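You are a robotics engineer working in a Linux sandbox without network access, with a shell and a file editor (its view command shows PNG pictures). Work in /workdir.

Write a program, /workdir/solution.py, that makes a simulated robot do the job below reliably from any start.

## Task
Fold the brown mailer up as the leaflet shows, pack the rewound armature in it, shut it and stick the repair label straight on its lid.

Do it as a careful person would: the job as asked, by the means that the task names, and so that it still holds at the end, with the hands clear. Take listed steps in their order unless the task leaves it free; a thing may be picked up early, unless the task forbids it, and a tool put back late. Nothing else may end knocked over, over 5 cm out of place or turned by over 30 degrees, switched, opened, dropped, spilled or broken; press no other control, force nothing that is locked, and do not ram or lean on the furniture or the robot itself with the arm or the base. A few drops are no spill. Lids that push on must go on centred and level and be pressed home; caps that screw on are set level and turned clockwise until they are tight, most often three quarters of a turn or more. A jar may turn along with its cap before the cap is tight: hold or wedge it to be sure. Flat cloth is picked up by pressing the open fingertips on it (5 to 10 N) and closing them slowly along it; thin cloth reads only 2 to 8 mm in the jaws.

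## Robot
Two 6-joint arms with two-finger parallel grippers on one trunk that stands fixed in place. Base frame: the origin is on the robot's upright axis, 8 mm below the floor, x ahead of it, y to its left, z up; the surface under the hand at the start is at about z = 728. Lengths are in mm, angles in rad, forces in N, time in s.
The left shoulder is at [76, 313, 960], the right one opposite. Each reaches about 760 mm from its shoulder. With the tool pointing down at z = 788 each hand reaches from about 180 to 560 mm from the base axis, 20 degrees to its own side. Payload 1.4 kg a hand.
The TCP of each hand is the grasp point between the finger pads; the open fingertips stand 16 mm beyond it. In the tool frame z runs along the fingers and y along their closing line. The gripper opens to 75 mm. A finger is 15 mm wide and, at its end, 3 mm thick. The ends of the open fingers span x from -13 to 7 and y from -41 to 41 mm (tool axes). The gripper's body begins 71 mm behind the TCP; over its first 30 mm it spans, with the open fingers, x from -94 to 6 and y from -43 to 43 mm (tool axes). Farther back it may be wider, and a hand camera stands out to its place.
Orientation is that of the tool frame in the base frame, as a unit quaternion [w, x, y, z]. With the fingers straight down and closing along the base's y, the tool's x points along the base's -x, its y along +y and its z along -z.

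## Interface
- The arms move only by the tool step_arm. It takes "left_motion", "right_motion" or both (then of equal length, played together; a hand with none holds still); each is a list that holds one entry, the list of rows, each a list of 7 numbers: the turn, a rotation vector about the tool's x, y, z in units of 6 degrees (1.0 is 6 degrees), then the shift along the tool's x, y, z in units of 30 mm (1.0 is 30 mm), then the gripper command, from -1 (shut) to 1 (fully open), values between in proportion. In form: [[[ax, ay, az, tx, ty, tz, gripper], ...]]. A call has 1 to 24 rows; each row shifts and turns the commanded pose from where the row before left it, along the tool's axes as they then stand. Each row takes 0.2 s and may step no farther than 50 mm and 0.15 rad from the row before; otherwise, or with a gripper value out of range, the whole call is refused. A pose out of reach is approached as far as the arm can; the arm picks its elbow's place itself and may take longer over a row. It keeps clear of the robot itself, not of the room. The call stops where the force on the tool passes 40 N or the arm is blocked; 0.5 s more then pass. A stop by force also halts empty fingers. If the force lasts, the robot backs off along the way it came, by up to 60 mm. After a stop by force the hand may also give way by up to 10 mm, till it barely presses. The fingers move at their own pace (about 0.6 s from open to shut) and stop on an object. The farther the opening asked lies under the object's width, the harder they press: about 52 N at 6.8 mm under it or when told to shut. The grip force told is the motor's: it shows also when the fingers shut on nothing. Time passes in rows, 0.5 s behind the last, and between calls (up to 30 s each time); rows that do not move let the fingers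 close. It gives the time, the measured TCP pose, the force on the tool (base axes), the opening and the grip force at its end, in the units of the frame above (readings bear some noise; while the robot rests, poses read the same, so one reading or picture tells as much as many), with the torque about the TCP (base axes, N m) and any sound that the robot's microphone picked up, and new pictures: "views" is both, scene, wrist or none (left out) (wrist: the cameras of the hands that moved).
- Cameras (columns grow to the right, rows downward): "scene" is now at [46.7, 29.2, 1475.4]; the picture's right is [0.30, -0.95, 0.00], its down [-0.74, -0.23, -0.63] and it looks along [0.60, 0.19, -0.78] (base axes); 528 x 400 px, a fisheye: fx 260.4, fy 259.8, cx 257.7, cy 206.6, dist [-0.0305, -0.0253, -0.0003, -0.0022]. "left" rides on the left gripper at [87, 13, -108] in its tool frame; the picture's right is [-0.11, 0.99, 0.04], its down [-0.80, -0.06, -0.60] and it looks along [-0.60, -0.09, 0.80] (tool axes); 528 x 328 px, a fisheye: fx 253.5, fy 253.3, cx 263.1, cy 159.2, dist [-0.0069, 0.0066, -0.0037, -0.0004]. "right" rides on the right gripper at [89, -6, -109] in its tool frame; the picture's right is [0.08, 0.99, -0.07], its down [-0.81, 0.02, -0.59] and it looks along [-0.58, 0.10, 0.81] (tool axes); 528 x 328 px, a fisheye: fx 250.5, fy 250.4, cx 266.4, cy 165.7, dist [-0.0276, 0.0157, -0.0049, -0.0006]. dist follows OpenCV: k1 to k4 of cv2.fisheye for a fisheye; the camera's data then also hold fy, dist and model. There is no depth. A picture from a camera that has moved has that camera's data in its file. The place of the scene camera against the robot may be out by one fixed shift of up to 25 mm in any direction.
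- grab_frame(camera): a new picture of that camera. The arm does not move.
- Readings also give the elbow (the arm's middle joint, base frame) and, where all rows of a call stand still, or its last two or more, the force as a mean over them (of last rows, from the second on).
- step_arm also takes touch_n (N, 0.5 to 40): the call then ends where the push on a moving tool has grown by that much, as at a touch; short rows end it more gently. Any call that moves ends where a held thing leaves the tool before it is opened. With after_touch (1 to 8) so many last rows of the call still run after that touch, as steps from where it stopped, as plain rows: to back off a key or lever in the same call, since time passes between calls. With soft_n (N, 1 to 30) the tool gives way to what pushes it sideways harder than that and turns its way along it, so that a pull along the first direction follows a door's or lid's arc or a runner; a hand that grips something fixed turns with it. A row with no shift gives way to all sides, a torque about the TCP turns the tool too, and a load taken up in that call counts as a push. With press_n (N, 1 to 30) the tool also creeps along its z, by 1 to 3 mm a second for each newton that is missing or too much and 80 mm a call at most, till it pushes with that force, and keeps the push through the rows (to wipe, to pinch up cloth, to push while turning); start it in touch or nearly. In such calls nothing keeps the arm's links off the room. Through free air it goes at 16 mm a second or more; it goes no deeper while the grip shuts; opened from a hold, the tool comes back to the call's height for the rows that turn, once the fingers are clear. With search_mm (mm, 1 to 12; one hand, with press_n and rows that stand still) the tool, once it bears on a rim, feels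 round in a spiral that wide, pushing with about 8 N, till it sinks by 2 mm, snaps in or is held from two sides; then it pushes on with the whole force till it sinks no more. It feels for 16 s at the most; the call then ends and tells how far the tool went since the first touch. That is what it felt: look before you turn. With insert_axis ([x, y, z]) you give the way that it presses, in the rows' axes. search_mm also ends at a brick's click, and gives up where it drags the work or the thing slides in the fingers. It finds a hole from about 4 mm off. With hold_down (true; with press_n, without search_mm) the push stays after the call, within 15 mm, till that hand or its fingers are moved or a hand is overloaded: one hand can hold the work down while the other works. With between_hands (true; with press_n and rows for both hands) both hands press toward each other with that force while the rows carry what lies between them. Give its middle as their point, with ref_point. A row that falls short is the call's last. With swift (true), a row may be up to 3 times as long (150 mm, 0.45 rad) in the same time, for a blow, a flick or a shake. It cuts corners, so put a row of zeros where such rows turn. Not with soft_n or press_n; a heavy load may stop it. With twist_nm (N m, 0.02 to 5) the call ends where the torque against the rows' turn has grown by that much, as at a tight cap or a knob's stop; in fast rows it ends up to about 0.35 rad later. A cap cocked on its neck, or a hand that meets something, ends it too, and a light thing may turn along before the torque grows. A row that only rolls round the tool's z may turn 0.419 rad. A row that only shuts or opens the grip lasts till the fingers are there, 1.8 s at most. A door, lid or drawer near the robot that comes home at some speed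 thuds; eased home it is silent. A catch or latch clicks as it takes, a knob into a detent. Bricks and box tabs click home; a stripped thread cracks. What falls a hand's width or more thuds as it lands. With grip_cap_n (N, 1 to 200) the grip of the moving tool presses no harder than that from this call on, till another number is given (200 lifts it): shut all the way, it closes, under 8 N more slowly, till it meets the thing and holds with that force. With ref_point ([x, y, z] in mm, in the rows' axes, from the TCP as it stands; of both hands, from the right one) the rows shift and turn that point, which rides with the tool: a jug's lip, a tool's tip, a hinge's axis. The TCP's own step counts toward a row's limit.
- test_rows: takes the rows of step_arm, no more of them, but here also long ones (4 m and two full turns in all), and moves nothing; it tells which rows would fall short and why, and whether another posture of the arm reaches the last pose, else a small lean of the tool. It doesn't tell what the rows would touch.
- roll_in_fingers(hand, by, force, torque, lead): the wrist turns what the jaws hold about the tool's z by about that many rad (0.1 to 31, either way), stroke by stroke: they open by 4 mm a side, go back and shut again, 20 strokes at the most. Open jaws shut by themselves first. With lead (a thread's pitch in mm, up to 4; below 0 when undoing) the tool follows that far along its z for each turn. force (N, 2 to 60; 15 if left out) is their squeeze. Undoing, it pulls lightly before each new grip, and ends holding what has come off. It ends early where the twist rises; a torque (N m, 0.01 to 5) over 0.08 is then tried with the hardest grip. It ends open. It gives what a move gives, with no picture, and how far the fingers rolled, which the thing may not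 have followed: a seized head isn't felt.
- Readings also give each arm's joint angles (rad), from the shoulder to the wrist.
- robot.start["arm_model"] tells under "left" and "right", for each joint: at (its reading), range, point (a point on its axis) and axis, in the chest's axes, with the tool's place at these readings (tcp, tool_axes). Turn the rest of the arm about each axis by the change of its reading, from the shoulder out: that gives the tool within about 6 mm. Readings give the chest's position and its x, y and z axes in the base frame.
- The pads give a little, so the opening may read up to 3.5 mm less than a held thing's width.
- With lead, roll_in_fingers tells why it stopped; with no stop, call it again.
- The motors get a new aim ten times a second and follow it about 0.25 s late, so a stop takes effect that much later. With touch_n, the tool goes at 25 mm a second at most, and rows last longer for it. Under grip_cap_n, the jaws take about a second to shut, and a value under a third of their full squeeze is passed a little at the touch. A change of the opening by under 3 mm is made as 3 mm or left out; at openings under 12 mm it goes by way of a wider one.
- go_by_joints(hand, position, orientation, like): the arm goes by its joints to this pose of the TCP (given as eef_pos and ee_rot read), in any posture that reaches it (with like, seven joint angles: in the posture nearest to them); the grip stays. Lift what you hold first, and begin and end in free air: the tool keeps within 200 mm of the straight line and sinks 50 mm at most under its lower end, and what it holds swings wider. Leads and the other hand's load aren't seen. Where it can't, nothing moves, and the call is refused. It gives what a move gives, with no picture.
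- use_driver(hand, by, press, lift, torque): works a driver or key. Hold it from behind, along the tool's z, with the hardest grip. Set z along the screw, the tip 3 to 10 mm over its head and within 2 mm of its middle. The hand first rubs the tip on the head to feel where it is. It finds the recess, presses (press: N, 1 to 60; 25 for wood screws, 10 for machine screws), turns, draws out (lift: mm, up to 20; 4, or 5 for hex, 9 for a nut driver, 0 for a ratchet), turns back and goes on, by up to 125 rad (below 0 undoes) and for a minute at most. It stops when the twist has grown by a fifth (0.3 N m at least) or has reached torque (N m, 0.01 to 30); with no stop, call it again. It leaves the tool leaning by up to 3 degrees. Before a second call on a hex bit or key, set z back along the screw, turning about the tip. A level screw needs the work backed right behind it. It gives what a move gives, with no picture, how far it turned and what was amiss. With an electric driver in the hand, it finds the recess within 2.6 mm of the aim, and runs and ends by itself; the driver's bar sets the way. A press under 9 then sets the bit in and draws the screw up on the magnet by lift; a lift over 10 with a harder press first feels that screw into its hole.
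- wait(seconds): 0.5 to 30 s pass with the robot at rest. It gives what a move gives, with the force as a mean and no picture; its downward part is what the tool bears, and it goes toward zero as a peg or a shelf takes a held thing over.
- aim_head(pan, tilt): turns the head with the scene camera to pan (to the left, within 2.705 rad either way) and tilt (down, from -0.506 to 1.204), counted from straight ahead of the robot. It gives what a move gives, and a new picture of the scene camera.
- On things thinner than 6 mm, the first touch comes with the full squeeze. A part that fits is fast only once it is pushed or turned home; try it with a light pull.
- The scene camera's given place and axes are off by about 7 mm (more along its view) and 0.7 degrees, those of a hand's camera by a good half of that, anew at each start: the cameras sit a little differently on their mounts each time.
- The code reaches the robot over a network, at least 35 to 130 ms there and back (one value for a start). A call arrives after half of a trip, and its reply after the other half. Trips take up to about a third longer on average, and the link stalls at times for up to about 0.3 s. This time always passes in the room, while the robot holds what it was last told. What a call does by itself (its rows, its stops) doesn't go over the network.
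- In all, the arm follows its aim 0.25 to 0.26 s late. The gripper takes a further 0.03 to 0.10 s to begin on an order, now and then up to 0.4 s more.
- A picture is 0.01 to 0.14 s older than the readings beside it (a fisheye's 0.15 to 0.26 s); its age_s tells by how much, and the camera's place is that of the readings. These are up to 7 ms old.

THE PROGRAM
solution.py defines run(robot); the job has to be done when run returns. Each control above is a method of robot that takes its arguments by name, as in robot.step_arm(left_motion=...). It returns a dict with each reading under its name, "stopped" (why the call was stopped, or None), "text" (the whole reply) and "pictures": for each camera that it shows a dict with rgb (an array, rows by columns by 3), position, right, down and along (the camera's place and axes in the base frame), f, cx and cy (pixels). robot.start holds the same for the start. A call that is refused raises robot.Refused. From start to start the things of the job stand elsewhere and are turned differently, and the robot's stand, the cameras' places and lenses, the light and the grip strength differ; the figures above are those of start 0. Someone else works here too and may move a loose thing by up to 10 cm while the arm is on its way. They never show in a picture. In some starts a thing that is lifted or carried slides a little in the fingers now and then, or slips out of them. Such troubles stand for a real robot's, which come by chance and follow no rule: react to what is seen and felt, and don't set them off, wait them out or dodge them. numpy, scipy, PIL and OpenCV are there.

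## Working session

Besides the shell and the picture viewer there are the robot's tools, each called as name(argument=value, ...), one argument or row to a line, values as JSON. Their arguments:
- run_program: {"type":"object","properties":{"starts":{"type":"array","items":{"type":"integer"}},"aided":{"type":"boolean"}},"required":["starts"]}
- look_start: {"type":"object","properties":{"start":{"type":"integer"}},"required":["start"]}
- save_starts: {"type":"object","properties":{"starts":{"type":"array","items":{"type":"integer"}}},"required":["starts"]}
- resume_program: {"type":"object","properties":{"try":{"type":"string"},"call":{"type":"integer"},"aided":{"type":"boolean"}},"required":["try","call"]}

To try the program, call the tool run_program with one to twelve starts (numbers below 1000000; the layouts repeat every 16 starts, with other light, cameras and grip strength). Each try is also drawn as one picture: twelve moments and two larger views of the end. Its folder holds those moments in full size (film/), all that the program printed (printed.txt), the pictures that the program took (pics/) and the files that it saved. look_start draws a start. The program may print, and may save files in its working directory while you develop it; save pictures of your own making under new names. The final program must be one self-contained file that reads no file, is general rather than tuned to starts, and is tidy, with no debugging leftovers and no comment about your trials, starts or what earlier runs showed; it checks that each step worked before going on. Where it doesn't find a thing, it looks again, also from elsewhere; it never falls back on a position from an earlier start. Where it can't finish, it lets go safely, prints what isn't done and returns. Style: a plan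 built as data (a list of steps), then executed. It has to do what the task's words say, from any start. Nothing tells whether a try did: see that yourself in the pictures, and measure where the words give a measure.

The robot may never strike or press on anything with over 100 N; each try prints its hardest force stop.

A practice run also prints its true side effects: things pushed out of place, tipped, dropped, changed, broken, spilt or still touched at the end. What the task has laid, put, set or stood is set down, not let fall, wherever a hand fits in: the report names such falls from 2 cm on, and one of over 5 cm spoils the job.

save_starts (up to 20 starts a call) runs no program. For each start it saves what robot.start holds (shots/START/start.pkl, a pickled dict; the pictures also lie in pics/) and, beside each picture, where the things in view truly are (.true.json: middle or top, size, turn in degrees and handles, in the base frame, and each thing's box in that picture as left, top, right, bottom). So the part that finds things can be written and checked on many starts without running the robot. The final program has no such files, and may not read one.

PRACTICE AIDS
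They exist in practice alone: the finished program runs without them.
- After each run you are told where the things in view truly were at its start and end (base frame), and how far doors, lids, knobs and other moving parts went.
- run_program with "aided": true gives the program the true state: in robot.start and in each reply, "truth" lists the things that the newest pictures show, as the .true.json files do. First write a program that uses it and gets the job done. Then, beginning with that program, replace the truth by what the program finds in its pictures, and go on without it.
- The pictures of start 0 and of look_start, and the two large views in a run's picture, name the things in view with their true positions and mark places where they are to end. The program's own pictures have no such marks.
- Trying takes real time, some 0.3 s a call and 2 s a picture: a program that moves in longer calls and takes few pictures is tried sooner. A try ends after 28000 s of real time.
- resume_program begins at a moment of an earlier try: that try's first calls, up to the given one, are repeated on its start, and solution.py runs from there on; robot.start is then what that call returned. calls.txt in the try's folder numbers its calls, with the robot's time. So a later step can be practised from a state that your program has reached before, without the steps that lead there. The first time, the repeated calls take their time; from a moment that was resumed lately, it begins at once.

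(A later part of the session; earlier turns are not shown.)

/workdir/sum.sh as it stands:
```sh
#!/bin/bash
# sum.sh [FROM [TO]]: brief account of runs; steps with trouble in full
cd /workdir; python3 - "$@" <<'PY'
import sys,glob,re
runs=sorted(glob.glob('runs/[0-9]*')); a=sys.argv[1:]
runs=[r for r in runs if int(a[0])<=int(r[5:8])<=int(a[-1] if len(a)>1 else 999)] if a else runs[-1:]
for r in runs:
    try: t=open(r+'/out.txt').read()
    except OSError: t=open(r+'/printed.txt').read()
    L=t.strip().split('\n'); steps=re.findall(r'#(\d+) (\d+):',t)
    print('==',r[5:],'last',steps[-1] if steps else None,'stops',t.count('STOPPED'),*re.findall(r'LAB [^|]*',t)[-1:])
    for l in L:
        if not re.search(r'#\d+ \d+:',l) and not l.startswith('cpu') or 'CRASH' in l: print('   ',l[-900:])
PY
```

run_program(
  starts=[1,2,4,5],
  aided=true,
)

```text
start 1: the program ran to its end; ended at 754 s after 503 calls; force stops 0; side effects: the hand isn't clear of post label; picture: runs/101_start1/film.png
truly, at the start (base frame, mm): brown mailer middle [443.0, 70.0, 726.0], turned -62.0 degrees; rewound armature middle [551.0, 355.0, 742.0], turned 0.0 degrees; brown mailer inside top [447.0, 71.0, 727.0], turned -62.0 degrees; repair label middle [325.0, -393.0, 800.0], turned -102.0 degrees; label feeder middle [374.0, -403.0, 762.0], turned -102.0 degrees; brown mailer left inner wall middle [352.0, 239.0, 726.0], turned to -0.0 degrees (shut 90.0, open 0.0); brown mailer left wall top middle [367.0, 211.0, 726.0], turned to -0.0 degrees (shut 90.0, open 0.0); brown mailer left outer wall middle [382.0, 182.0, 726.0], turned to -0.0 degrees (shut 90.0, open 0.0); brown mailer left back ear middle [454.0, 206.0, 726.0], turned to 0.0 degrees (shut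 90.0, open 0.0); brown mailer left front ear middle [323.0, 135.0, 726.0], turned to -0.0 degrees (shut 90.0, open 0.0); brown mailer left lid wing middle [524.0, 236.0, 726.0], turned to 0.0 degrees (shut 90.0, open 0.0)
truly, at the end (base frame, mm): brown mailer middle [406.0, 18.0, 726.0], turned -85.0 degrees; repair label middle [346.0, -291.0, 878.0], turned -159.0 degrees; label feeder middle [369.0, -405.0, 762.0], turned -100.0 degrees; brown mailer left wall top middle [396.0, 113.0, 784.0], turned to 94.7 degrees (shut 90.0, open 0.0); brown mailer left outer wall middle [396.0, 116.0, 755.0], turned to 89.6 degrees (shut 90.0, open 0.0); brown mailer left inner wall middle [397.0, 109.0, 755.0], turned to 84.5 degrees (shut 90.0, open 0.0); brown mailer left lid wing middle [399.0, 103.0, 761.0], turned to 92.9 degrees (shut 90.0, open 0.0); brown mailer right wall top middle [415.0, -77.0, 784.0], turned to 94.4 degrees (shut 90.0, open 0.0); brown mailer right outer wall middle [415.0, -80.0, 755.0], turned to 89.6 degrees (shut 90.0, open 0.0); brown mailer right inner wall middle [414.0, -73.0, 755.0], turned to 84.9 degrees (shut 90.0, open 0.0); brown mailer lid middle [406.0, 18.0, 782.0], turned to 91.5 degrees (shut 90.0, open 0.0); brown mailer front wall middle [359.0, 13.0, 755.0], turned to 89.1 degrees (shut 90.0, open 0.0); brown mailer back wall middle [451.0, 22.0, 755.0], turned to 91.3 degrees (shut 90.0, open 0.0)
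truly, parts that move: brown mailer left inner wall turns from 90 (shut) to 0 (open) degrees: -0 at the start, -1.5 to 107.9 on the way, 84.5 at the end; brown mailer left wall top turns from 90 (shut) to 0 (open) degrees: -0 at the start, -1.5 to 98.7 on the way, 94.7 at the end; brown mailer left outer wall turns from 90 (shut) to 0 (open) degrees: -0 at the start, -0.7 to 90.4 on the way, 89.6 at the end; brown mailer left back ear turns from 90 (shut) to 0 (open) degrees: 0 at the start, -20.5 to 152.6 on the way, 89.4 at the end; brown mailer left front ear turns from 90 (shut) to 0 (open) degrees: -0 at the start, -14.3 to 169 on the way, 89.4 at the end; brown mailer left lid wing turns from 90 (shut) to 0 (open) degrees: 0 at the start, -0.6 to 172 on the way, 92.9 at the end; brown mailer back wall turns from 90 (shut) to 0 (open) degrees: -0 at the start, -0.1 to 145.2 on the way, 91.3 at the end; brown mailer front wall turns from 90 (shut) to 0 (open) degrees: 0 at the start, 0 to 143.3 on the way, 89.1 at the end

start 2: the program ran to its end; ended at 607 s after 367 calls; force stops 3, the hardest at 40 N; side effects: none; picture: runs/101_start2/film.png
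truly, at the start (base frame, mm): brown mailer middle [406.0, 101.0, 727.0], turned -117.0 degrees; rewound armature middle [595.0, 276.0, 743.0], turned 64.0 degrees; brown mailer inside top [410.0, 99.0, 728.0], turned -117.0 degrees; repair label middle [546.0, -177.0, 801.0], turned -86.0 degrees; brown mailer left front ear middle [392.0, 237.0, 727.0], turned to -0.0 degrees (shut 90.0, open 0.0); brown mailer left inner wall middle [494.0, 272.0, 727.0], turned to -0.0 degrees (shut 90.0, open 0.0); brown mailer left wall top middle [480.0, 244.0, 727.0], turned to -0.0 degrees (shut 90.0, open 0.0); brown mailer right inner wall middle [318.0, -71.0, 727.0], turned to -0.0 degrees (shut 90.0, open 0.0); brown mailer left outer wall middle [465.0, 215.0, 727.0], turned to -0.0 degrees (shut 90.0, open 0.0)
truly, at the end (base frame, mm): brown mailer middle [388.0, 63.0, 727.0], turned -85.0 degrees; rewound armature middle [517.0, 396.0, 743.0], turned -44.0 degrees; brown mailer inside top [392.0, 63.0, 728.0], turned -85.0 degrees; repair label middle [514.0, -95.0, 726.0], turned 166.0 degrees; brown mailer left lid wing middle [432.0, 175.0, 830.0], turned to 0.2 degrees (shut 90.0, open 0.0); brown mailer left inner wall middle [372.0, 255.0, 728.0], turned to 0.1 degrees (shut 90.0, open 0.0); brown mailer left wall top middle [375.0, 223.0, 728.0], turned to 0.3 degrees (shut 90.0, open 0.0); brown mailer left outer wall middle [377.0, 190.0, 727.0], turned to 0.7 degrees (shut 90.0, open 0.0); brown mailer left front ear middle [352.0, 151.0, 756.0], turned to 102.2 degrees (shut 90.0, open 0.0); brown mailer left back ear middle [408.0, 161.0, 756.0], turned to 85.1 degrees (shut 90.0, open 0.0); brown mailer tuck flap middle [447.0, 67.0, 901.0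], turned to -1.1 degrees (shut 90.0, open 0.0); brown mailer right wall top middle [399.0, -79.0, 770.0], turned to 44.2 degrees (shut 90.0, open 0.0); brown mailer lid middle [441.0, 67.0, 831.0], turned to 0.4 degrees (shut 90.0, open 0.0); brown mailer right inner wall middle [397.0, -54.0, 788.0], turned to 62.1 degrees (shut 90.0, open 0.0); brown mailer right lid wing middle [451.0, -41.0, 830.0], turned to -1.5 degrees (shut 90.0, open 0.0); brown mailer front wall middle [339.0, 59.0, 756.0], turned to 85.6 degrees (shut 90.0, open 0.0)
truly, parts that move: brown mailer left front ear turns from 90 (shut) to 0 (open) degrees: -0 at the start, -17 to 172 on the way, 102.2 at the end; brown mailer left inner wall turns from 90 (shut) to 0 (open) degrees: -0 at the start, -0.6 to 0.2 on the way, 0.1 at the end; brown mailer left wall top turns from 90 (shut) to 0 (open) degrees: -0 at the start, -1.2 to 0.8 on the way, 0.3 at the end; brown mailer right inner wall turns from 90 (shut) to 0 (open) degrees: -0 at the start, -0 to 110.5 on the way, 62.1 at the end; brown mailer left outer wall turns from 90 (shut) to 0 (open) degrees: -0 at the start, -8 to 1.9 on the way, 0.7 at the end; brown mailer front wall turns from 90 (shut) to 0 (open) degrees: 0 at the start, 0 to 144.2 on the way, 85.6 at the end; brown mailer back wall turns from 90 (shut) to 0 (open) degrees: -0 at the start, -0 to 144.8 on the way, 85.8 at the end; brown mailer left back ear turns from 90 (shut) to 0 (open) degrees: 0 at the start, -19.5 to 144.3 on the way, 85.1 at the end

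start 4: the program ran to its end; ended at 477 s after 296 calls; force stops 0; side effects: none; picture: runs/101_start4/film.png
truly, at the start (base frame, mm): brown mailer middle [442.0, 21.0, 715.0], turned -55.0 degrees; rewound armature middle [352.0, 258.0, 732.0], turned 174.0 degrees; brown mailer inside top [446.0, 23.0, 717.0], turned -55.0 degrees; repair label middle [428.0, -301.0, 789.0], turned -109.0 degrees; brown mailer left inner wall middle [331.0, 178.0, 715.0], turned to -0.0 degrees (shut 90.0, open 0.0); brown mailer left wall top middle [349.0, 152.0, 715.0], turned to -0.0 degrees (shut 90.0, open 0.0); brown mailer left outer wall middle [368.0, 125.0, 715.0], turned to -0.0 degrees (shut 90.0, open 0.0); brown mailer left back ear middle [436.0, 158.0, 715.0], turned to 0.0 degrees (shut 90.0, open 0.0); brown mailer right front ear middle [449.0, -116.0, 715.0], turned to -0.0 degrees (shut 90.0, open 0.0); brown mailer left front ear middle [315.0, 71.0, 715.0], turned to -0.0 degrees (shut 90.0, open 0.0); label feeder middle [475.0, -317.0, 751.0], turned -109.0 degrees; brown mailer front wall middle [381.0, -23.0, 715.0], turned to 0.0 degrees (shut 90.0, open 0.0); brown mailer left lid wing middle [502.0, 196.0, 715.0], turned to 0.0 degrees (shut 90.0, open 0.0); brown mailer right outer wall middle [517.0, -83.0, 715.0], turned to -0.0 degrees (shut 90.0, open 0.0); brown mailer right wall top middle [536.0, -110.0, 715.0], turned to -0.0 degrees (shut 90.0, open 0.0); brown mailer back wall middle [505.0, 65.0, 715.0], turned to -0.0 degrees (shut 90.0, open 0.0)
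truly, at the end (base frame, mm): brown mailer middle [394.0, 98.0, 715.0], turned -85.0 degrees; rewound armature middle [349.0, 444.0, 732.0], turned 180.0 degrees; brown mailer inside top [398.0, 98.0, 717.0], turned -85.0 degrees; repair label middle [428.0, -301.0, 789.0], turned -109.0 degrees; brown mailer left lid wing middle [440.0, 210.0, 818.0], turned to -0.4 degrees (shut 90.0, open 0.0); brown mailer left inner wall middle [378.0, 290.0, 716.0], turned to 0.2 degrees (shut 90.0, open 0.0); brown mailer left wall top middle [381.0, 258.0, 716.0], turned to 0.4 degrees (shut 90.0, open 0.0); label feeder middle [475.0, -317.0, 751.0], turned -109.0 degrees; brown mailer left front ear middle [358.0, 186.0, 744.0], turned to 101.8 degrees (shut 90.0, open 0.0); brown mailer left outer wall middle [384.0, 225.0, 715.0], turned to 0.6 degrees (shut 90.0, open 0.0); brown mailer left back ear middle [415.0, 197.0, 745.0], turned to 83.3 degrees (shut 90.0, open 0.0); brown mailer tuck flap middle [455.0, 103.0, 889.0], turned to -1.4 degrees (shut 90.0, open 0.0); brown mailer lid middle [449.0, 102.0, 819.0], turned to 0.5 degrees (shut 90.0, open 0.0); brown mailer front wall middle [346.0, 94.0, 744.0], turned to 86.1 degrees (shut 90.0, open 0.0); brown mailer back wall middle [443.0, 102.0, 745.0], turned to 85.1 degrees (shut 90.0, open 0.0); brown mailer right wall top middle [405.0, -37.0, 764.0], turned to 57.7 degrees (shut 90.0, open 0.0)
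truly, parts that move: brown mailer left inner wall turns from 90 (shut) to 0 (open) degrees: -0 at the start, -0 to 0.2 on the way, 0.2 at the end; brown mailer left wall top turns from 90 (shut) to 0 (open) degrees: -0 at the start, -0 to 0.4 on the way, 0.4 at the end; brown mailer left outer wall turns from 90 (shut) to 0 (open) degrees: -0 at the start, -0 to 2.9 on the way, 0.6 at the end; brown mailer left back ear turns from 90 (shut) to 0 (open) degrees: 0 at the start, -20.4 to 141.5 on the way, 83.3 at the end; brown mailer right front ear turns from 90 (shut) to 0 (open) degrees: -0 at the start, -19.7 to 158.6 on the way, 89.2 at the end; brown mailer left front ear turns from 90 (shut) to 0 (open) degrees: -0 at the start, -19.8 to 171.5 on the way, 101.8 at the end; brown mailer front wall turns from 90 (shut) to 0 (open) degrees: 0 at the start, 0 to 145.2 on the way, 86.1 at the end; brown mailer left lid wing turns from 90 (shut) to 0 (open) degrees: 0 at the start, -0.4 to 1.3 on the way, -0.4 at the end

start 5: the program ran to its end; ended at 748 s after 506 calls; force stops 0; side effects: none; picture: runs/101_start5/film.png
truly, at the start (base frame, mm): brown mailer middle [292.0, -140.0, 723.0], turned 114.0 degrees; rewound armature middle [335.0, 195.0, 740.0], turned 60.0 degrees; brown mailer inside top [289.0, -142.0, 725.0], turned 114.0 degrees; repair label middle [468.0, -492.0, 797.0], turned -56.0 degrees; brown mailer right outer wall middle [241.0, -23.0, 723.0], turned to -0.0 degrees (shut 90.0, open 0.0); brown mailer right wall top middle [228.0, 7.0, 723.0], turned to -0.0 degrees (shut 90.0, open 0.0); brown mailer right front ear middle [314.0, -5.0, 723.0], turned to -0.0 degrees (shut 90.0, open 0.0); brown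 mailer right inner wall middle [215.0, 36.0, 723.0], turned to 0.0 degrees (shut 90.0, open 0.0); brown mailer right back ear middle [178.0, -65.0, 723.0], turned to 0.0 degrees (shut 90.0, open 0.0); brown mailer front wall middle [362.0, -110.0, 723.0], turned to -0.0 degrees (shut 90.0, open 0.0); brown mailer back wall middle [223.0, -171.0, 723.0], turned to -0.0 degrees (shut 90.0, open 0.0); brown mailer lid middle [154.0, -201.0, 723.0], turned to -0.0 degrees (shut 90.0, open 0.0); brown mailer left front ear middle [407.0, -216.0, 723.0], turned to -0.0 degrees (shut 90.0, open 0.0); brown mailer left lid wing middle [198.0, -300.0, 723.0], turned to 0.0 degrees (shut 90.0, open 0.0); brown mailer left outer wall middle [344.0, -258.0, 723.0], turned to -0.0 degrees (shut 90.0, open 0.0); brown mailer left back ear middle [270.0, -276.0, 723.0], turned to 0.0 degrees (shut 90.0, open 0.0)
truly, at the end (base frame, mm): repair label middle [468.0, -492.0, 797.0], turned -56.0 degrees; brown mailer left wall top middle [395.0, 93.0, 782.0], turned to 94.0 degrees (shut 90.0, open 0.0); label feeder middle [510.0, -464.0, 759.0], turned -56.0 degrees; brown mailer left outer wall middle [395.0, 96.0, 753.0], turned to 89.6 degrees (shut 90.0, open 0.0); brown mailer right wall top middle [414.0, -96.0, 782.0], turned to 94.3 degrees (shut 90.0, open 0.0); brown mailer left inner wall middle [396.0, 89.0, 753.0], turned to 85.3 degrees (shut 90.0, open 0.0); brown mailer right outer wall middle [415.0, -100.0, 753.0], turned to 89.5 degrees (shut 90.0, open 0.0); brown mailer right inner wall middle [414.0, -93.0, 753.0], turned to 85.0 degrees (shut 90.0, open 0.0); brown mailer lid middle [405.0, -2.0, 780.0], turned to 91.5 degrees (shut 90.0, open 0.0); brown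 mailer front wall middle [358.0, -6.0, 753.0], turned to 89.1 degrees (shut 90.0, open 0.0); leaflet middle [716.0, -171.0, 855.0], turned -93.0 degrees
truly, parts that move: brown mailer right outer wall turns from 90 (shut) to 0 (open) degrees: -0 at the start, -0 to 90.4 on the way, 89.5 at the end; brown mailer right wall top turns from 90 (shut) to 0 (open) degrees: -0 at the start, -0 to 98 on the way, 94.3 at the end; brown mailer right front ear turns from 90 (shut) to 0 (open) degrees: -0 at the start, -20.6 to 171.9 on the way, 89.4 at the end; brown mailer right inner wall turns from 90 (shut) to 0 (open) degrees: 0 at the start, -0.1 to 105 on the way, 85 at the end; brown mailer right back ear turns from 90 (shut) to 0 (open) degrees: 0 at the start, -19 to 151 on the way, 89.6 at the end; brown mailer front wall turns from 90 (shut) to 0 (open) degrees: -0 at the start, -0 to 145.6 on the way, 89.1 at the end; brown mailer back wall turns from 90 (shut) to 0 (open) degrees: -0 at the start, -0 to 144.5 on the way, 91.3 at the end; brown mailer lid turns from 90 (shut) to 0 (open) degrees: -0 at the start, -1.7 to 91.5 on the way, 91.5 at the end
```

```bash
cd /workdir && ./sum.sh 101
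```

```text
== 101_start1 last ('503', '18') stops 1
     look err -2,-1,1 tuck=88(112) | in hand [2.3 7.8 25. ] [-2.3 48.3 9.6] 0.2 | lab.err [20.6 -6.3 -29.7] -15.0 tilt 70 | lay the label on the lid: the label is not in the hand
== 101_start2 last ('367', '10') stops 3
     .tilt err 3,1,-1 tilt 4 B=81 |  .scooped err -4,1,0 B=90 Ri=10 Ro=26 Rt=11 |  .rolled err -3,2,1 Rfe=90 Ri=80 Ro=88 Rt=77 |  .open err -3,2,1 Ri=110 Rt=70 |  .drawn err -3,2,1 Ri=108 Rt=72 | False |  look err -3,1,-0 B=86 Lbe=85(74) Lfe=102(87) Ri=62(90) Ro=43 Rt=44(90) | roll the right side wall over its ears: the side wall did not lock
== 101_start4 last ('296', '10') stops 1
     .tilt err 4,0,-1 tilt 3 B=82 |  .scooped err -3,1,-1 B=90 Ri=10 Ro=24 Rt=11 |  .rolled err -1,6,2 Rfe=91 Ri=52 Ro=90 Rt=99 | STOPPED row 3 (right hand): the held thing left the tool; the commanded pose is no [(1425, 'roll_side'), (1395, 'latch_side')] |  .open err -2,4,1 Ri=97 Rt=75 |  .drawn err -2,4,1 | False |  look err -3,-0,0 B=85 Lbe=83(74) Lfe=102(90) Rbe=89 Ri=55(90) Ro=50 Rt=58(90) | roll the right side wall over its ears: the side wall did not lock
== 101_start5 last ('506', '17') stops 0
    label [694.6 -346.2 799. ] -100.2 0.2 0.4 | lab.err [178.5 -195.3 -0.1] 133.6 tilt 0 | label [695. -284.4 799. ] -179.2 0.2 0.2 | lab.err [227.1 199.6 -0.1] -147.4 tilt 0 | label [695.3 -286.2 799. ] -179.0 0.2 0.2 | lab.err [228.1 196.9 -0.1] -147.7 tilt 0 | take the label: the label was not found
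```

```bash
cd /workdir && wc -l src/*.py dev/*.py && cat src/a_base.py src/b_arm.py
```

```text
   111 src/a_base.py
   250 src/b_arm.py
    81 src/c_mailer.py
   163 src/d_vision.py
   107 src/e_track.py
    89 src/f_things.py
   144 src/g_job.py
   133 src/h_place.py
   198 src/i_walls.py
   156 src/j_sides.py
   107 src/k_pack.py
   169 src/l_lid.py
   221 src/m_label.py
    47 src/z_plan.py
    16 dev/arm16.py
    31 dev/bodyfit.py
    17 dev/cal7.py
    17 dev/col.py
  2113 dev/core.py
     8 dev/crop.py
    65 dev/devtools.py
    27 dev/droop.py
    23 dev/dry.py
     9 dev/ed.py
    11 dev/ev.py
    17 dev/evarm.py
    15 dev/evfit.py
    13 dev/evspot.py
    54 dev/fit0.py
    19 dev/force.py
    27 dev/geo.py
    60 dev/harness.py
    25 dev/kin0.py
    30 dev/kin1.py
    27 dev/kin2.py
    15 dev/kin3.py
    31 dev/kin4.py
    15 dev/kin5.py
    34 dev/labreach.py
    27 dev/lib0.py
    21 dev/lidopt.py
    39 dev/lidopt2.py
    22 dev/lidopt3.py
    32 dev/lidopt4.py
    49 dev/lidsim.py
    31 dev/looks.py
    29 dev/mkset.py
    12 dev/mont.py
     1 dev/once.py
    14 dev/reach.py
    12 dev/rec.py
    16 dev/show.py
    14 dev/showmap.py
    10 dev/showset.py
    20 dev/stiff.py
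    14 dev/tab.py
     6 dev/tail.py
    13 dev/top16.py
     1 dev/twice.py
  5078 total
"""Fold a roll-end mailer, pack an armature in it, shut it and label its lid.

Lengths are in mm, forces in N; angles are in degrees unless they are joint angles or rotation vectors.
The mailer's own frame has its origin on the bench under the middle of its floor, x along its length,
y toward the lid and z up.
"""
import math
import re
from collections import namedtuple
from functools import cached_property

import cv2
import numpy as np
from scipy import ndimage
from scipy.optimize import least_squares

X, Y, Z = np.eye(3)
ZERO = np.zeros(3)


class Trouble(Exception):
    """A step did not work."""


# ---------------------------------------------------------------- geometry

def vec(*values):
    return np.array(values, float)


def norm(v):
    return float(np.linalg.norm(v))


def unit(v):
    return np.asarray(v, float) / norm(v)


def sin(degrees):
    return math.sin(math.radians(degrees))


def cos(degrees):
    return math.cos(math.radians(degrees))


def bearing(v):
    return math.degrees(math.atan2(v[1], v[0]))


def wrap(degrees, period=360.0):
    return (degrees + period / 2) % period - period / 2


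def rotation(rotvec):
    return cv2.Rodrigues(np.asarray(rotvec, float))[0]


def rotvec(matrix):
    """Rotation vector of a matrix, exact also for very small turns."""
    half = vec(matrix[2, 1] - matrix[1, 2], matrix[0, 2] - matrix[2, 0], matrix[1, 0] - matrix[0, 1]) / 2
    sine, cosine = norm(half), (np.trace(matrix) - 1) / 2
    if cosine < -0.9:
        return cv2.Rodrigues(np.ascontiguousarray(matrix))[0].ravel()
    return half * math.atan2(sine, cosine) / sine if sine > 1e-12 else half


def turn(axis, degrees):
    return rotation(unit(axis) * math.radians(degrees))


class Pose:
    """A frame: its origin p and its axes, the columns of R."""

    def __init__(self, p=ZERO, R=np.eye(3)):
        self.p, self.R = np.array(p, float), np.array(R, float)

    def __call__(self, points):
        return np.asarray(points, float) @ self.R.T + self.p

    def __mul__(self, other):
        return Pose(self(other.p), self.R @ other.R)

    def inverse(self):
        return Pose(-self.R.T @ self.p, self.R.T)

    def nudged(self, twist):
        """Turned about its origin by twist[:3] and shifted by twist[3:]."""
        return Pose(self.p + twist[3:], rotation(twist[:3]) @ self.R)

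    def twist_to(self, other):
        return np.r_[rotvec(other.R @ self.R.T), other.p - self.p]

    def toward(self, other, share):
        return self.nudged(share * self.twist_to(other))

    @property
    def yaw(self):
        return bearing(self.R[:, 0])


def flat_pose(x, y, z, yaw):
    return Pose((x, y, z), turn(Z, yaw))


def hinge(point, axis, degrees):
    """The motion of turning about a line."""
    R = turn(axis, degrees)
    return Pose(np.asarray(point, float) - R @ point, R)


# ---------------------------------------------------------------- the arms

TIP = vec(0, 0, 16)                                  # the fingertips, from the TCP
FINGER = np.array([(x, y, z) for z, xs, ys in ((3, (-14, 8), (-2, 6)), (-87, (-94, 8), (-2, 34))) for x in xs for y in ys])
SPRINGS = vec(80, 80, 80, 10, 10, 10) * 1000         # N mm per rad
STICTION = np.radians([0.15, 0.33, 0.25, 0.23, 0.32, 0.2])
ELBOW_BENT = vec(-9, -9, 0.6, -9, -9, -9)            # a straighter arm is too inexact
LINK_MASSES = vec(1.47, 0.98, 0.47, 0.4, 0.6)
# How far each term of an arm's error is expected to be from nothing.
ERROR_TERMS = {
    "zero": vec(0.01, 0.015, 0.015, 0.06, 0.05, 0.05),
    "sag": vec(0.001, 0.002, 0.002, 0.006, 0.006, 0.006),
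    "play": vec(0.001, 0.001, 0.001, 0.003, 0.003, 0.004),
    "shift": vec(15, 15, 15),
    "stand": vec(0.008, 0.008, 0.004, 3, 3, 3),
    "camera": vec(0.006, 0.006, 0.006, 3, 3, 3),
}

# The robot refuses to bring these balls (x, y, z from the fingertips, radius) onto the edge of its own chest plate.
HAND_BALLS = np.array([(2, 0, -13, 55), (100, 0, -141, 54), (-31, 0, -94, 97), (-50, 0, -250, 90)])
PLATE_X, PLATE_Z = 125.0, (801.0, 848.0)

# Where the fingertips are to be, the force that they are to exert there, their opening, and a torque (N mm).
Aim = namedtuple("Aim", "pose force gap torque", defaults=(ZERO, None, ZERO))


def between(a, b, share):
    return Aim(a.pose.toward(b.pose, share), *(u + share * (v - u) for u, v in zip(a[1:], b[1:])))


def rows_between(a, b, speed):
    twist, force = a.pose.twist_to(b.pose), b.force - a.force
    way = max(norm(twist[3:] + 1.5 * force), 240 * norm(twist[:3]), abs(b.gap - a.gap))
    return max(1, math.ceil(way / (0.2 * speed)), math.ceil(norm(force) / 3))


def subdivided(goals, speed):
    """The aims, row by row, that take the arms through the goals."""
    last, steps = {arm: arm.aim for arm in goals[0]}, []
    for goal in goals:
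        goal = {arm: aim._replace(gap=last[arm].gap) if aim.gap is None else aim for arm, aim in goal.items()}
        count = max(rows_between(last[arm], aim, speed) for arm, aim in goal.items())
        steps += [{arm: between(last[arm], aim, (k + 1) / count) for arm, aim in goal.items()} for k in range(count)]
        last = goal
    return steps


def clear_of_plate(pose):
    x, _, z = pose(HAND_BALLS[:, :3]).T
    return (np.hypot(np.maximum(x - PLATE_X, 0), z - np.clip(z, *PLATE_Z)) > HAND_BALLS[:, 3]).all()


class Arm:
    """Kinematics of one arm, with the errors between its readings and where it truly is."""

    def __init__(self, name, start):
        model = start["arm_model"][name]
        used = [i for i, (low, high) in enumerate(model["range"]) if high > low]
        chest = vec(*start["chest position"])
        self.name, self.used = name, used
        self.side = 1 if name == "left" else -1
        self.rest = vec(*model["at"])[used]
        self.low, self.high = np.array(model["range"])[used].T
        self.points = np.array(model["point"])[used] + chest
        self.axes = np.array([unit(model["axis"][i]) for i in used])
        u, _, v = np.linalg.svd(np.array(model["tool_axes"]).T)
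        self.tool = Pose(model["tcp"] + chest, u @ v) * Pose(TIP)
        self.errors = {key: 0 * spread for key, spread in ERROR_TERMS.items()}
        self.q = self.rest.copy()
        self.read(start)
        self.command = self.reading
        self.aim = Aim(self.pose, ZERO, 75.0)
        self.aim_q = self.q.copy()
        self.lead = np.zeros(6)
        self.trim = np.zeros(6)

    def chain(self, q):
        """Joint points, joint axes and the fingertips' pose by the maker's model."""
        R, t, points, axes = np.eye(3), ZERO, [], []
        for point, axis, angle in zip(self.points, self.axes, q - self.rest):
            points.append(R @ point + t)
            axes.append(R @ axis)
            R = R @ rotation(axis * angle)
            t = points[-1] - R @ point
        return np.array(points), np.array(axes), Pose(t, R) * self.tool

    def jacobian(self, q):
        points, axes, tip = self.chain(q)
        return np.c_[axes, np.cross(axes, tip.p - points)].T

    def posture(self, q):
        """What the errors depend on: gravity's torque on each joint and the joints' rates per shift of the tool."""
        points, axes, tip = self.chain(q)
        middles = np.vstack([(points[1:4] + points[2:5]) / 2, points[5], tip((-40, 0, -96))])
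        moments = np.array([LINK_MASSES[max(j - 1, 0):] @ (middles[max(j - 1, 0):] - points[j]) for j in range(6)])
        torque = 0.00981 * (axes[:, 1] * moments[:, 0] - axes[:, 0] * moments[:, 1])
        return torque, np.linalg.pinv(np.c_[axes, np.cross(axes, tip.p - points)].T)[:, 3:]

    def true_pose(self, q, errors=None, posture=None):
        """Where the fingertips truly are at the joint readings q."""
        e = errors or self.errors
        torque, rates = posture or self.posture(q)
        tip = self.chain(q + e["zero"] + e["sag"] * torque + e["play"] * np.tanh(torque / 0.05))[2]
        # The shift fades where the arm is nearly stretched.
        shift = e["shift"] * min(1.0, 0.1 / (np.abs(rates @ e["shift"]).max() + 1e-9))
        lean = rotation(e["stand"][:3])
        return Pose(self.points[0] + lean @ (tip.p - self.points[0]) + e["stand"][3:] + shift, lean @ tip.R)

    def solve(self, pose, q, true=True):
        """Joint readings near q that give the pose, and whether they do. Out of reach, the tool leans."""
        weights = vec(40, 40, 40, 1, 1, 1)
        low, high = (np.maximum(self.low + 0.04, ELBOW_BENT), self.high - 0.04) if true else (-9.0, 9.0)
        for _ in range(40):
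            twist = (self.true_pose(q) if true else self.chain(q)[2]).twist_to(pose)
            if norm(twist * weights) < 0.005:
                break
            J = self.jacobian(q) * weights[:, None]
            for _ in range(3):
                step = np.linalg.solve(J.T @ J + 4 * np.eye(6), J.T @ (twist * weights))
                J[:, ((q <= low) & (step < 0)) | ((q >= high) & (step > 0))] = 0
            last, q = q, np.clip(q + step * min(1.0, 0.3 / np.abs(step).max()), low, high)
            if np.abs(q - last).max() < 1e-5:
                break
        return q, norm(twist[:3]) < 0.01 and norm(twist[3:]) < 1.0

    def solve_afresh(self, pose):
        """The same, with the hand turned either way."""
        return max((self.solve(pose, vec(0, 0.5, 1.5, 1, 1.57, spin)) for spin in (-1.5, 1.5)), key=lambda found: found[1])

    def read(self, reply):
        w, *xyz = reply[self.name + "_ee_rot"]
        R = rotation(unit(xyz) * 2 * math.atan2(norm(xyz), w))
        self.reading = Pose(reply[self.name + "_eef_pos"], R) * Pose(TIP)
        self.q = self.solve(self.reading, vec(*reply[self.name + "_joint angles"])[self.used], true=False)[0]
        self.gap = reply[self.name + "_grip_width"]
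        self.pose = self.true_pose(self.q)

    def set_errors(self, errors):
        self.errors = errors
        self.pose = self.true_pose(self.q)
        self.aim = self.aim._replace(pose=self.true_pose(self.aim_q))

    def push(self):
        """The force that the joints' springs put on the fingertips."""
        strain = self.solve(self.command, self.q, true=False)[0] - self.q
        levers = self.jacobian(self.q)[3:].T / SPRINGS[:, None]
        return np.linalg.lstsq(levers, strain, rcond=None)[0]

    def row_to(self, aim):
        """Make aim the arm's aim; gives the row that commands it."""
        for lean in range(0, 40, 2):
            q, reached = self.solve(Pose(aim.pose.p, turn(Y, lean) @ aim.pose.R), self.aim_q)
            strain = self.jacobian(q).T @ np.r_[aim.torque, aim.force] / SPRINGS
            if clear_of_plate(self.chain(q + strain)[2]):
                break
        if not reached or lean: unreached(self, aim, q, lean)  # DEV
        self.lead = np.clip(self.lead + 2 * (q - self.aim_q), -STICTION, STICTION)
        self.trim = self.trim * math.exp(-norm(q - self.aim_q) / 0.15)
        self.aim, self.aim_q = aim, q
        strained = np.clip(q + self.lead + self.trim + strain, self.low + 0.01, self.high - 0.01)
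        step = self.command.inverse() * self.chain(strained)[2]
        step = Pose(TIP) * step * Pose(-TIP)
        spin = rotvec(step.R)
        share = min(1.0, 0.149 / (norm(spin) + 1e-9), 49.5 / (norm(step.p) + 1e-9))
        self.command = self.command * Pose(-TIP) * Pose(share * step.p, rotation(share * spin)) * Pose(TIP)
        return [float(v) for v in (*(share * spin / math.radians(6)), *(share * step.p / 30), aim.gap / 37.5 - 1)]


class Rig:
    """Both arms, moved by aims."""

    def __init__(self, robot):
        self.robot = robot
        self.left, self.right = self.arms = [Arm(name, robot.start) for name in ("left", "right")]
        self.heard = ""

    def take(self, reply):
        for arm in self.arms:
            arm.read(reply)
        self.heard += reply["text"]
        return reply

    def move(self, aims, speed=150.0, pause=0, **options):
        """Take each arm through its list of aims; the lists are played together."""
        paths = {arm: [path] if isinstance(path, Aim) else list(path) for arm, path in aims.items()}
        steps = subdivided([{arm: path[min(k, len(path) - 1)] for arm, path in paths.items()}
                            for k in range(max(map(len, paths.values())) + pause)], speed)
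        stops = 0
        while steps:
            rows = {arm.name + "_motion": [[arm.row_to(step[arm]) for step in steps[:24]]] for arm in steps[0]}
            reply = self.take(self.robot.step_arm(**rows, **options))
            if not reply["stopped"] and "short by" not in reply["text"]:
                steps = steps[24:]
                continue
            stopped(reply)  # DEV
            stops += 1
            kept = {arm: arm.aim for arm in self.arms}
            for arm in self.arms:
                self.jump(arm, arm.pose)
            # A jolt passes, and a flap that springs from the closing jaws is reported like a lost load.
            passing = re.search(r"row (\d+).*(left the tool|passed its limit)", reply["stopped"] or "")
            if not passing or stops > 2:
                raise Trouble("an arm was stopped on its way")
            steps = subdivided([{**kept, **step} for step in steps[int(passing.group(1)):] or steps[-1:]], 0.7 * speed)

    def grip(self, arm, squeeze):
        """Shut the fingers with that force, and wait until they have come to rest."""
        for _ in range(4):
            before = arm.gap
            self.move({arm: arm.aim._replace(gap=0)}, 400, grip_cap_n=squeeze)
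            if arm.gap < CARD or before - arm.gap < 0.5:
                return

    def jump(self, arm, pose):
        """Go a short way by the joints; the command is then known exactly."""
        q, _ = arm.solve(pose, arm.q)
        command = arm.chain(q)[2]
        spin = rotvec(command.R)
        quaternion = [math.cos(norm(spin) / 2), *(unit(spin) * math.sin(norm(spin) / 2))]
        like = np.zeros(7)
        like[arm.used] = q
        self.take(self.robot.go_by_joints(hand=arm.name, position=command(-TIP).tolist(),
                                          orientation=[float(v) for v in quaternion], like=like.tolist()))
        arm.command, arm.aim_q, arm.aim = command, q, Aim(pose, ZERO, arm.aim.gap)
        arm.lead, arm.trim = np.zeros(6), np.zeros(6)

    def swing(self, arm, aim):
        """Go to an aim that is far round from the last one, with all joints turning evenly."""
        first, last = arm.aim_q, arm.solve_afresh(aim.pose)[0]
        way = [Pose(arm.aim.pose.toward(aim.pose, share).p, arm.true_pose(first + share * (last - first)).R)
               for share in np.linspace(0.125, 0.875, 7)]
        self.move({arm: [*map(Aim, way), aim]}, 200)

    def settle(self, *arms, within=0.8, tries=4):
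        """In free air, trim the commands until the fingertips are at their aims."""
        for _ in range(tries):
            off = [arm for arm in arms if norm(arm.pose.p - arm.aim.pose.p) > within]
            if not off:
                return
            for arm in off:
                arm.trim = np.clip(arm.trim + 0.7 * (arm.aim_q - arm.q), -0.03, 0.03)
            self.move({arm: arm.aim for arm in off})


def hand(heading, pitch=0.0, roll=0.0):
    """Axes of a hand that points down. Its camera looks toward heading; pitch swings the fingertips
    forward, roll swings them to the left."""
    return turn(Z, heading) @ turn(X, roll) @ turn(Y, -pitch) @ np.diag([-1.0, 1.0, -1.0])
```

```bash
cd /workdir && cat src/c_mailer.py src/g_job.py
```

```text
# ---------------------------------------------------------------- the mailer

CARD = 3.0                                           # thickness
FRONT_Y, BACK_Y, LID_Y, TUCK_Y, END_Y = -46.4, 46.4, 105.4, 195.2, 247.4
WING_X, EAR_X, OUTER_X, TOP_X, INNER_X, END_X = 87.0, 95.0, 98.2, 157.3, 164.0, 221.5
WALL = 58.5                                          # from a wall's crease to its upper edge

# A panel hangs on its parent by a crease through point along axis. Its outline runs clockwise in the flat blank.
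Panel = namedtuple("Panel", "parent point axis outline")


def mirrored(outline):
    return [(-x, y) for x, y in reversed(outline)]


def make_panels():
    def whole(half):
        return half + mirrored(half)

    panels = {
        "floor": Panel(None, (0, 0), X, whole([(OUTER_X, BACK_Y), (OUTER_X, FRONT_Y)])),
        "front": Panel("floor", (0, FRONT_Y), -X,
                       whole([(EAR_X, FRONT_Y), (EAR_X, -104.8), (11, -104.8), (8, -97.5), (2, -94.3)])),
        "back": Panel("floor", (0, BACK_Y), X, whole([(EAR_X, LID_Y), (EAR_X, BACK_Y)])),
        "lid": Panel("back", (0, LID_Y), X, whole([(WING_X, TUCK_Y), (WING_X, LID_Y)])),
        "tuck": Panel("lid", (0, TUCK_Y), X,
                      whole([(60, END_Y), (69, 245.5), (76, 241), (81, 234), (83, 226), (83, TUCK_Y)])),
    }
    right = {
        "outer": ("floor", OUTER_X, [(OUTER_X, 48), (TOP_X, 48), (TOP_X, -48), (OUTER_X, -48)]),
        "top": ("outer", TOP_X, [(TOP_X, 44), (INNER_X, 44), (INNER_X, -44), (TOP_X, -44)]),
        "inner": ("top", INNER_X, [(INNER_X, 43.8), (END_X, 41.5), (END_X, -41.5), (INNER_X, -43.8)]),
        "front ear": ("front", EAR_X, [(EAR_X, -49.5), (133, -49.5), (136.5, -53), (136.5, -87.5), (111, -102.3),
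                                       (EAR_X, -103)]),
        "back ear": ("back", EAR_X, [(EAR_X, 103), (111, 102.3), (136.5, 87.5), (136.5, 53), (133, 49.5),
                                     (EAR_X, 49.5)]),
        "wing": ("lid", WING_X, [(WING_X, 187.5), (137, 171), (137, 146), (129, 134.5), (119, 123.5), (108, 115),
                                 (97, 110), (WING_X, 108)]),
    }
    for side in (1, -1):
        for name, (parent, x, outline) in right.items():
            panels[name, side] = Panel((parent, side) if parent in right else parent, (side * x, 0), -side * Y,
                                       outline if side > 0 else mirrored(outline))
    return panels


PANELS = make_panels()


def panel_poses(folds):
    """For each panel the motion that takes it from the flat blank to its place; folds holds the creases' angles."""
    poses = {None: Pose()}
    for name, panel in PANELS.items():
        poses[name] = poses[panel.parent] * hinge((*panel.point, CARD / 2), panel.axis, folds.get(name, 0.0))
    del poses[None]
    return poses


def outline_marks(outline, step):
    """Points along a clockwise outline, and their outward normals."""
    corners, points, normals = np.c_[outline, np.zeros(len(outline))], [], []
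    for a, b in zip(corners, np.roll(corners, -1, axis=0)):
        count = int(norm(b - a) // step)
        points += [a + (b - a) * (k + 0.5) / count for k in range(count)]
        normals += [unit(np.cross(Z, b - a))] * count
    return np.array(points), np.array(normals)


def edge_marks(name):
    """The marks of a panel in the flat blank, and which of them lie on a free edge."""
    points, normals = outline_marks(PANELS[name].outline, 4)
    free = [all(cv2.pointPolygonTest(np.float32(panel.outline), (float(x), float(y)), False) < 0
                for panel in PANELS.values()) for x, y, _ in points + 4 * normals]
    return points + CARD / 2 * Z, normals, np.array(free)


MARKS = {name: edge_marks(name) for name in PANELS}
BLANK_POINTS = np.vstack([points[free] for points, _, free in MARKS.values()])
BLANK_NORMALS = np.vstack([normals[free] for _, normals, free in MARKS.values()])


# ---------------------------------------------------------------- what the robot knows, and how it looks

NEAREST = 190.0                                      # nearer than this, the robot's plate hides the bench
CLEAR = 120.0                                        # above the bench, over all that lies or stands on it

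# Places from which to search: the left hand's (the right one's is mirrored), and the head's pan and tilt.
LOOKOUTS = [((260, 440, 1000), 0.0, 1.05), ((290, 290, 1000), 0.0, 1.05), ((380, 440, 960), 0.0, 0.9)]

# Heading, pitch and roll of the right hand (the left one's are mirrored), and its distance from the blank.
FEW_SHOTS = [(0, 0, 10, 170), (45, 30, 0, 150), (95, 15, -10, 130), (0, 10, 40, 150)]
MANY_SHOTS = [(0, 0, 0, 130), (0, -10, 20, 100), (-35, 0, 35, 130), (0, 0, 55, 170), (0, 25, 45, 160), (0, 30, 0, 110),
              (45, 45, 0, 140), (45, 0, 0, 95), (95, 10, -30, 115), (95, 25, 0, 105), (95, 55, 0, 165),
              (130, 20, -35, 130)]


def require(condition, complaint):
    if not condition:
        raise Trouble(complaint)


def reaching(arm, point, axes):
    """The axes for a hand at point, leant outward if that is far off and inward if it is near the plate."""
    out = (point - 240 * axes[:, 2] - arm.points[0]) * (1, 1, 0)
    return turn(np.cross(out, Z), max(0, norm(out) - 440) / 4.2) @ turn(Y, np.clip((260 - point[0]) / 3, 0, 25)) @ axes


class Job(Rig):
    """The robot and its knowledge of the things."""

    def __init__(self, robot):
        super().__init__(robot)
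        self.level = robot.start["chest position"][2] - 240.0      # a guess until the hands' cameras have seen it
        self.head = Pose()                                         # from the scene camera's told pose to its true one
        self.box = self.armature = self.label = self.bench = None
        self.folds = {}
        self.lid_bent = 0.0                                        # how far the lid's crease has been bent yet
        self.within_reach = (cells_near(self.left.points[0], 690) | cells_near(self.right.points[0], 690)) \
            & (GRID[..., 0] > NEAREST)

    def view(self, arm=None):
        """A new picture by that arm's camera, or else by the scene camera."""
        name = arm.name if arm else "scene"
        view = View(self.robot.grab_frame(camera=name)["pictures"][name])
        if arm:
            view.pose = mounted(arm.pose, arm.reading.inverse() * view.told, arm.errors["camera"])
            view.fingers = [arm.pose((FINGER + Y * arm.gap / 2) * (1, side, 1)) for side in (1, -1)]
        else:
            view.pose = self.head * view.told
        return view

    def travel(self, aims, speed=220.0):
        """Take arms to their aims by a way that is clear of the things on the bench."""
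        def raised(aim):
            return Aim(Pose(np.maximum(aim.pose.p, (-np.inf, -np.inf, self.level + CLEAR)), aim.pose.R), ZERO, aim.gap)

        self.move({arm: [raised(arm.aim), raised(aim), aim] for arm, aim in aims.items()}, speed)

    def touch_down(self, aims, force=2.5):
        """Lower arms onto the bench at their aims; gives for each how far above its aim it came to rest."""
        self.move({arm: aim._replace(force=-force * Z) for arm, aim in aims.items()}, 30)
        return {arm: float(np.clip(arm.pose.p[2] - aim.pose.p[2], -8, 8)) for arm, aim in aims.items()}

    def parked(self, arm):
        return Aim(Pose((330, arm.side * 330, self.level + 175), hand(-arm.side * 15)), gap=75)

    def park(self, *arms):
        self.travel({arm: self.parked(arm) for arm in arms})

    def let_go(self):
        """Ease off, open the fingers and draw both hands back."""
        for arm in 2 * self.arms:
            try:
                if arm.pose.p[2] < self.level + 170 or abs(arm.pose.p[1]) < 300:
                    eased = Aim(arm.pose, ZERO, min(75.0, arm.gap + 20) if arm.gap > 1 else 0.0)
                    self.move({arm: [eased._replace(gap=None), eased, Aim(arm.pose * Pose(-80 * Z))]}, 80, grip_cap_n=200)
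                    self.park(arm)
            except (Trouble, self.robot.Refused):
                continue

    def survey(self):
        """Find the flat blank, the armature, the label and the free room on the bench."""
        for (x, y, z), pan, tilt in LOOKOUTS:
            self.travel({arm: Aim(Pose((x, arm.side * y, z), hand(-arm.side * 30)), gap=75) for arm in self.arms})
            self.take(self.robot.aim_head(pan=pan, tilt=tilt))
            view = self.view()
            found = [spot(view, look, self.level, self.within_reach) for look in (BLANK_LOOK, ARMATURE_LOOK, LABEL_LOOK)]
            note("survey", [round(float(score), 2) for _, score in found])  # DEV
            if all(score > least for (_, score), least in zip(found, (0.25, 0.55, 0.55))):
                self.box, self.armature, self.label = (pose for pose, _ in found)
                self.box = fit_mailer([view], self.box, {}, {})[0]
                self.bench = Bench(view, self.box, self.armature, self.label)
                return
        raise Trouble("the blank, the armature or the label was not found")

    def find_blank(self):
        view = self.view()
        box, score = spot(view, BLANK_LOOK, self.level, cells_near(self.box.p, 250))
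        require(score > 0.2, "the blank was lost from sight")
        self.box = fit_mailer([view], box, {}, {})[0]
        return view

    def look(self, arms, ranges):
        self.fit([self.view(arm) for arm in (None, *arms)], ranges)

    def fit(self, views, ranges):
        """Learn the mailer's pose, and the angles of the creases in ranges."""
        roughly = fit_mailer(views, self.box, self.folds, {}, reach=120)[0]
        start = roughly if moved_by(roughly, self.box) > 14 else self.box
        self.box, self.folds = fit_mailer(views, start, self.folds, ranges)
        report(self, " look")  # DEV

    def calibrate(self, looks):
        """Look at the flat blank from several sides, to learn where it and the hands truly are."""
        self.find_blank()
        shots, before = [], self.box
        target = before((0, 20, 0))
        target[0] = np.clip(400, target[0] - 50, target[0] + 90)
        for arm in self.arms:
            for heading, pitch, roll, distance in looks:
                pose = Pose(target, hand(-arm.side * heading, pitch, -arm.side * roll)) * Pose(-distance * Z)
                self.move({arm: Aim(pose, gap=75)}, 200, pause=2)
                view = self.view(arm)
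                box, score = spot(view, BLANK_LOOK, self.level, cells_near(before.p, 80), before.yaw + vec(-5, 0, 5))
                shot = Shot(arm, arm.q, arm.reading.inverse() * view.told, sight_blank(view, box))
                if shot.sighting.found > 0.15:
                    shots.append(shot)
            self.park(arm)
            require(sum(shot.arm is arm for shot in shots) > 0.6 * len(looks), "the blank was not seen well")
        view = self.find_blank()
        require(moved_by(before, self.box) < 6, "the blank was moved")
        box, errors, misfit = fit_errors(self.arms, shots, self.box)
        note("calib", len(shots), misfit)  # DEV
        require(misfit < 4, "the views of the blank do not agree")
        self.head = box * sight_blank(view, self.box, (0.01, 0.01, 0.01, 12, 12, 12)).pose * view.told.inverse()
        self.box, self.level = box, box.p[2]
        for arm in self.arms:
            arm.set_errors(errors[arm])


def moved_by(a, b):
    """How far the ends of the mailer are apart in two poses."""
    return norm(a.p - b.p) + 2 * abs(wrap(a.yaw - b.yaw))
```

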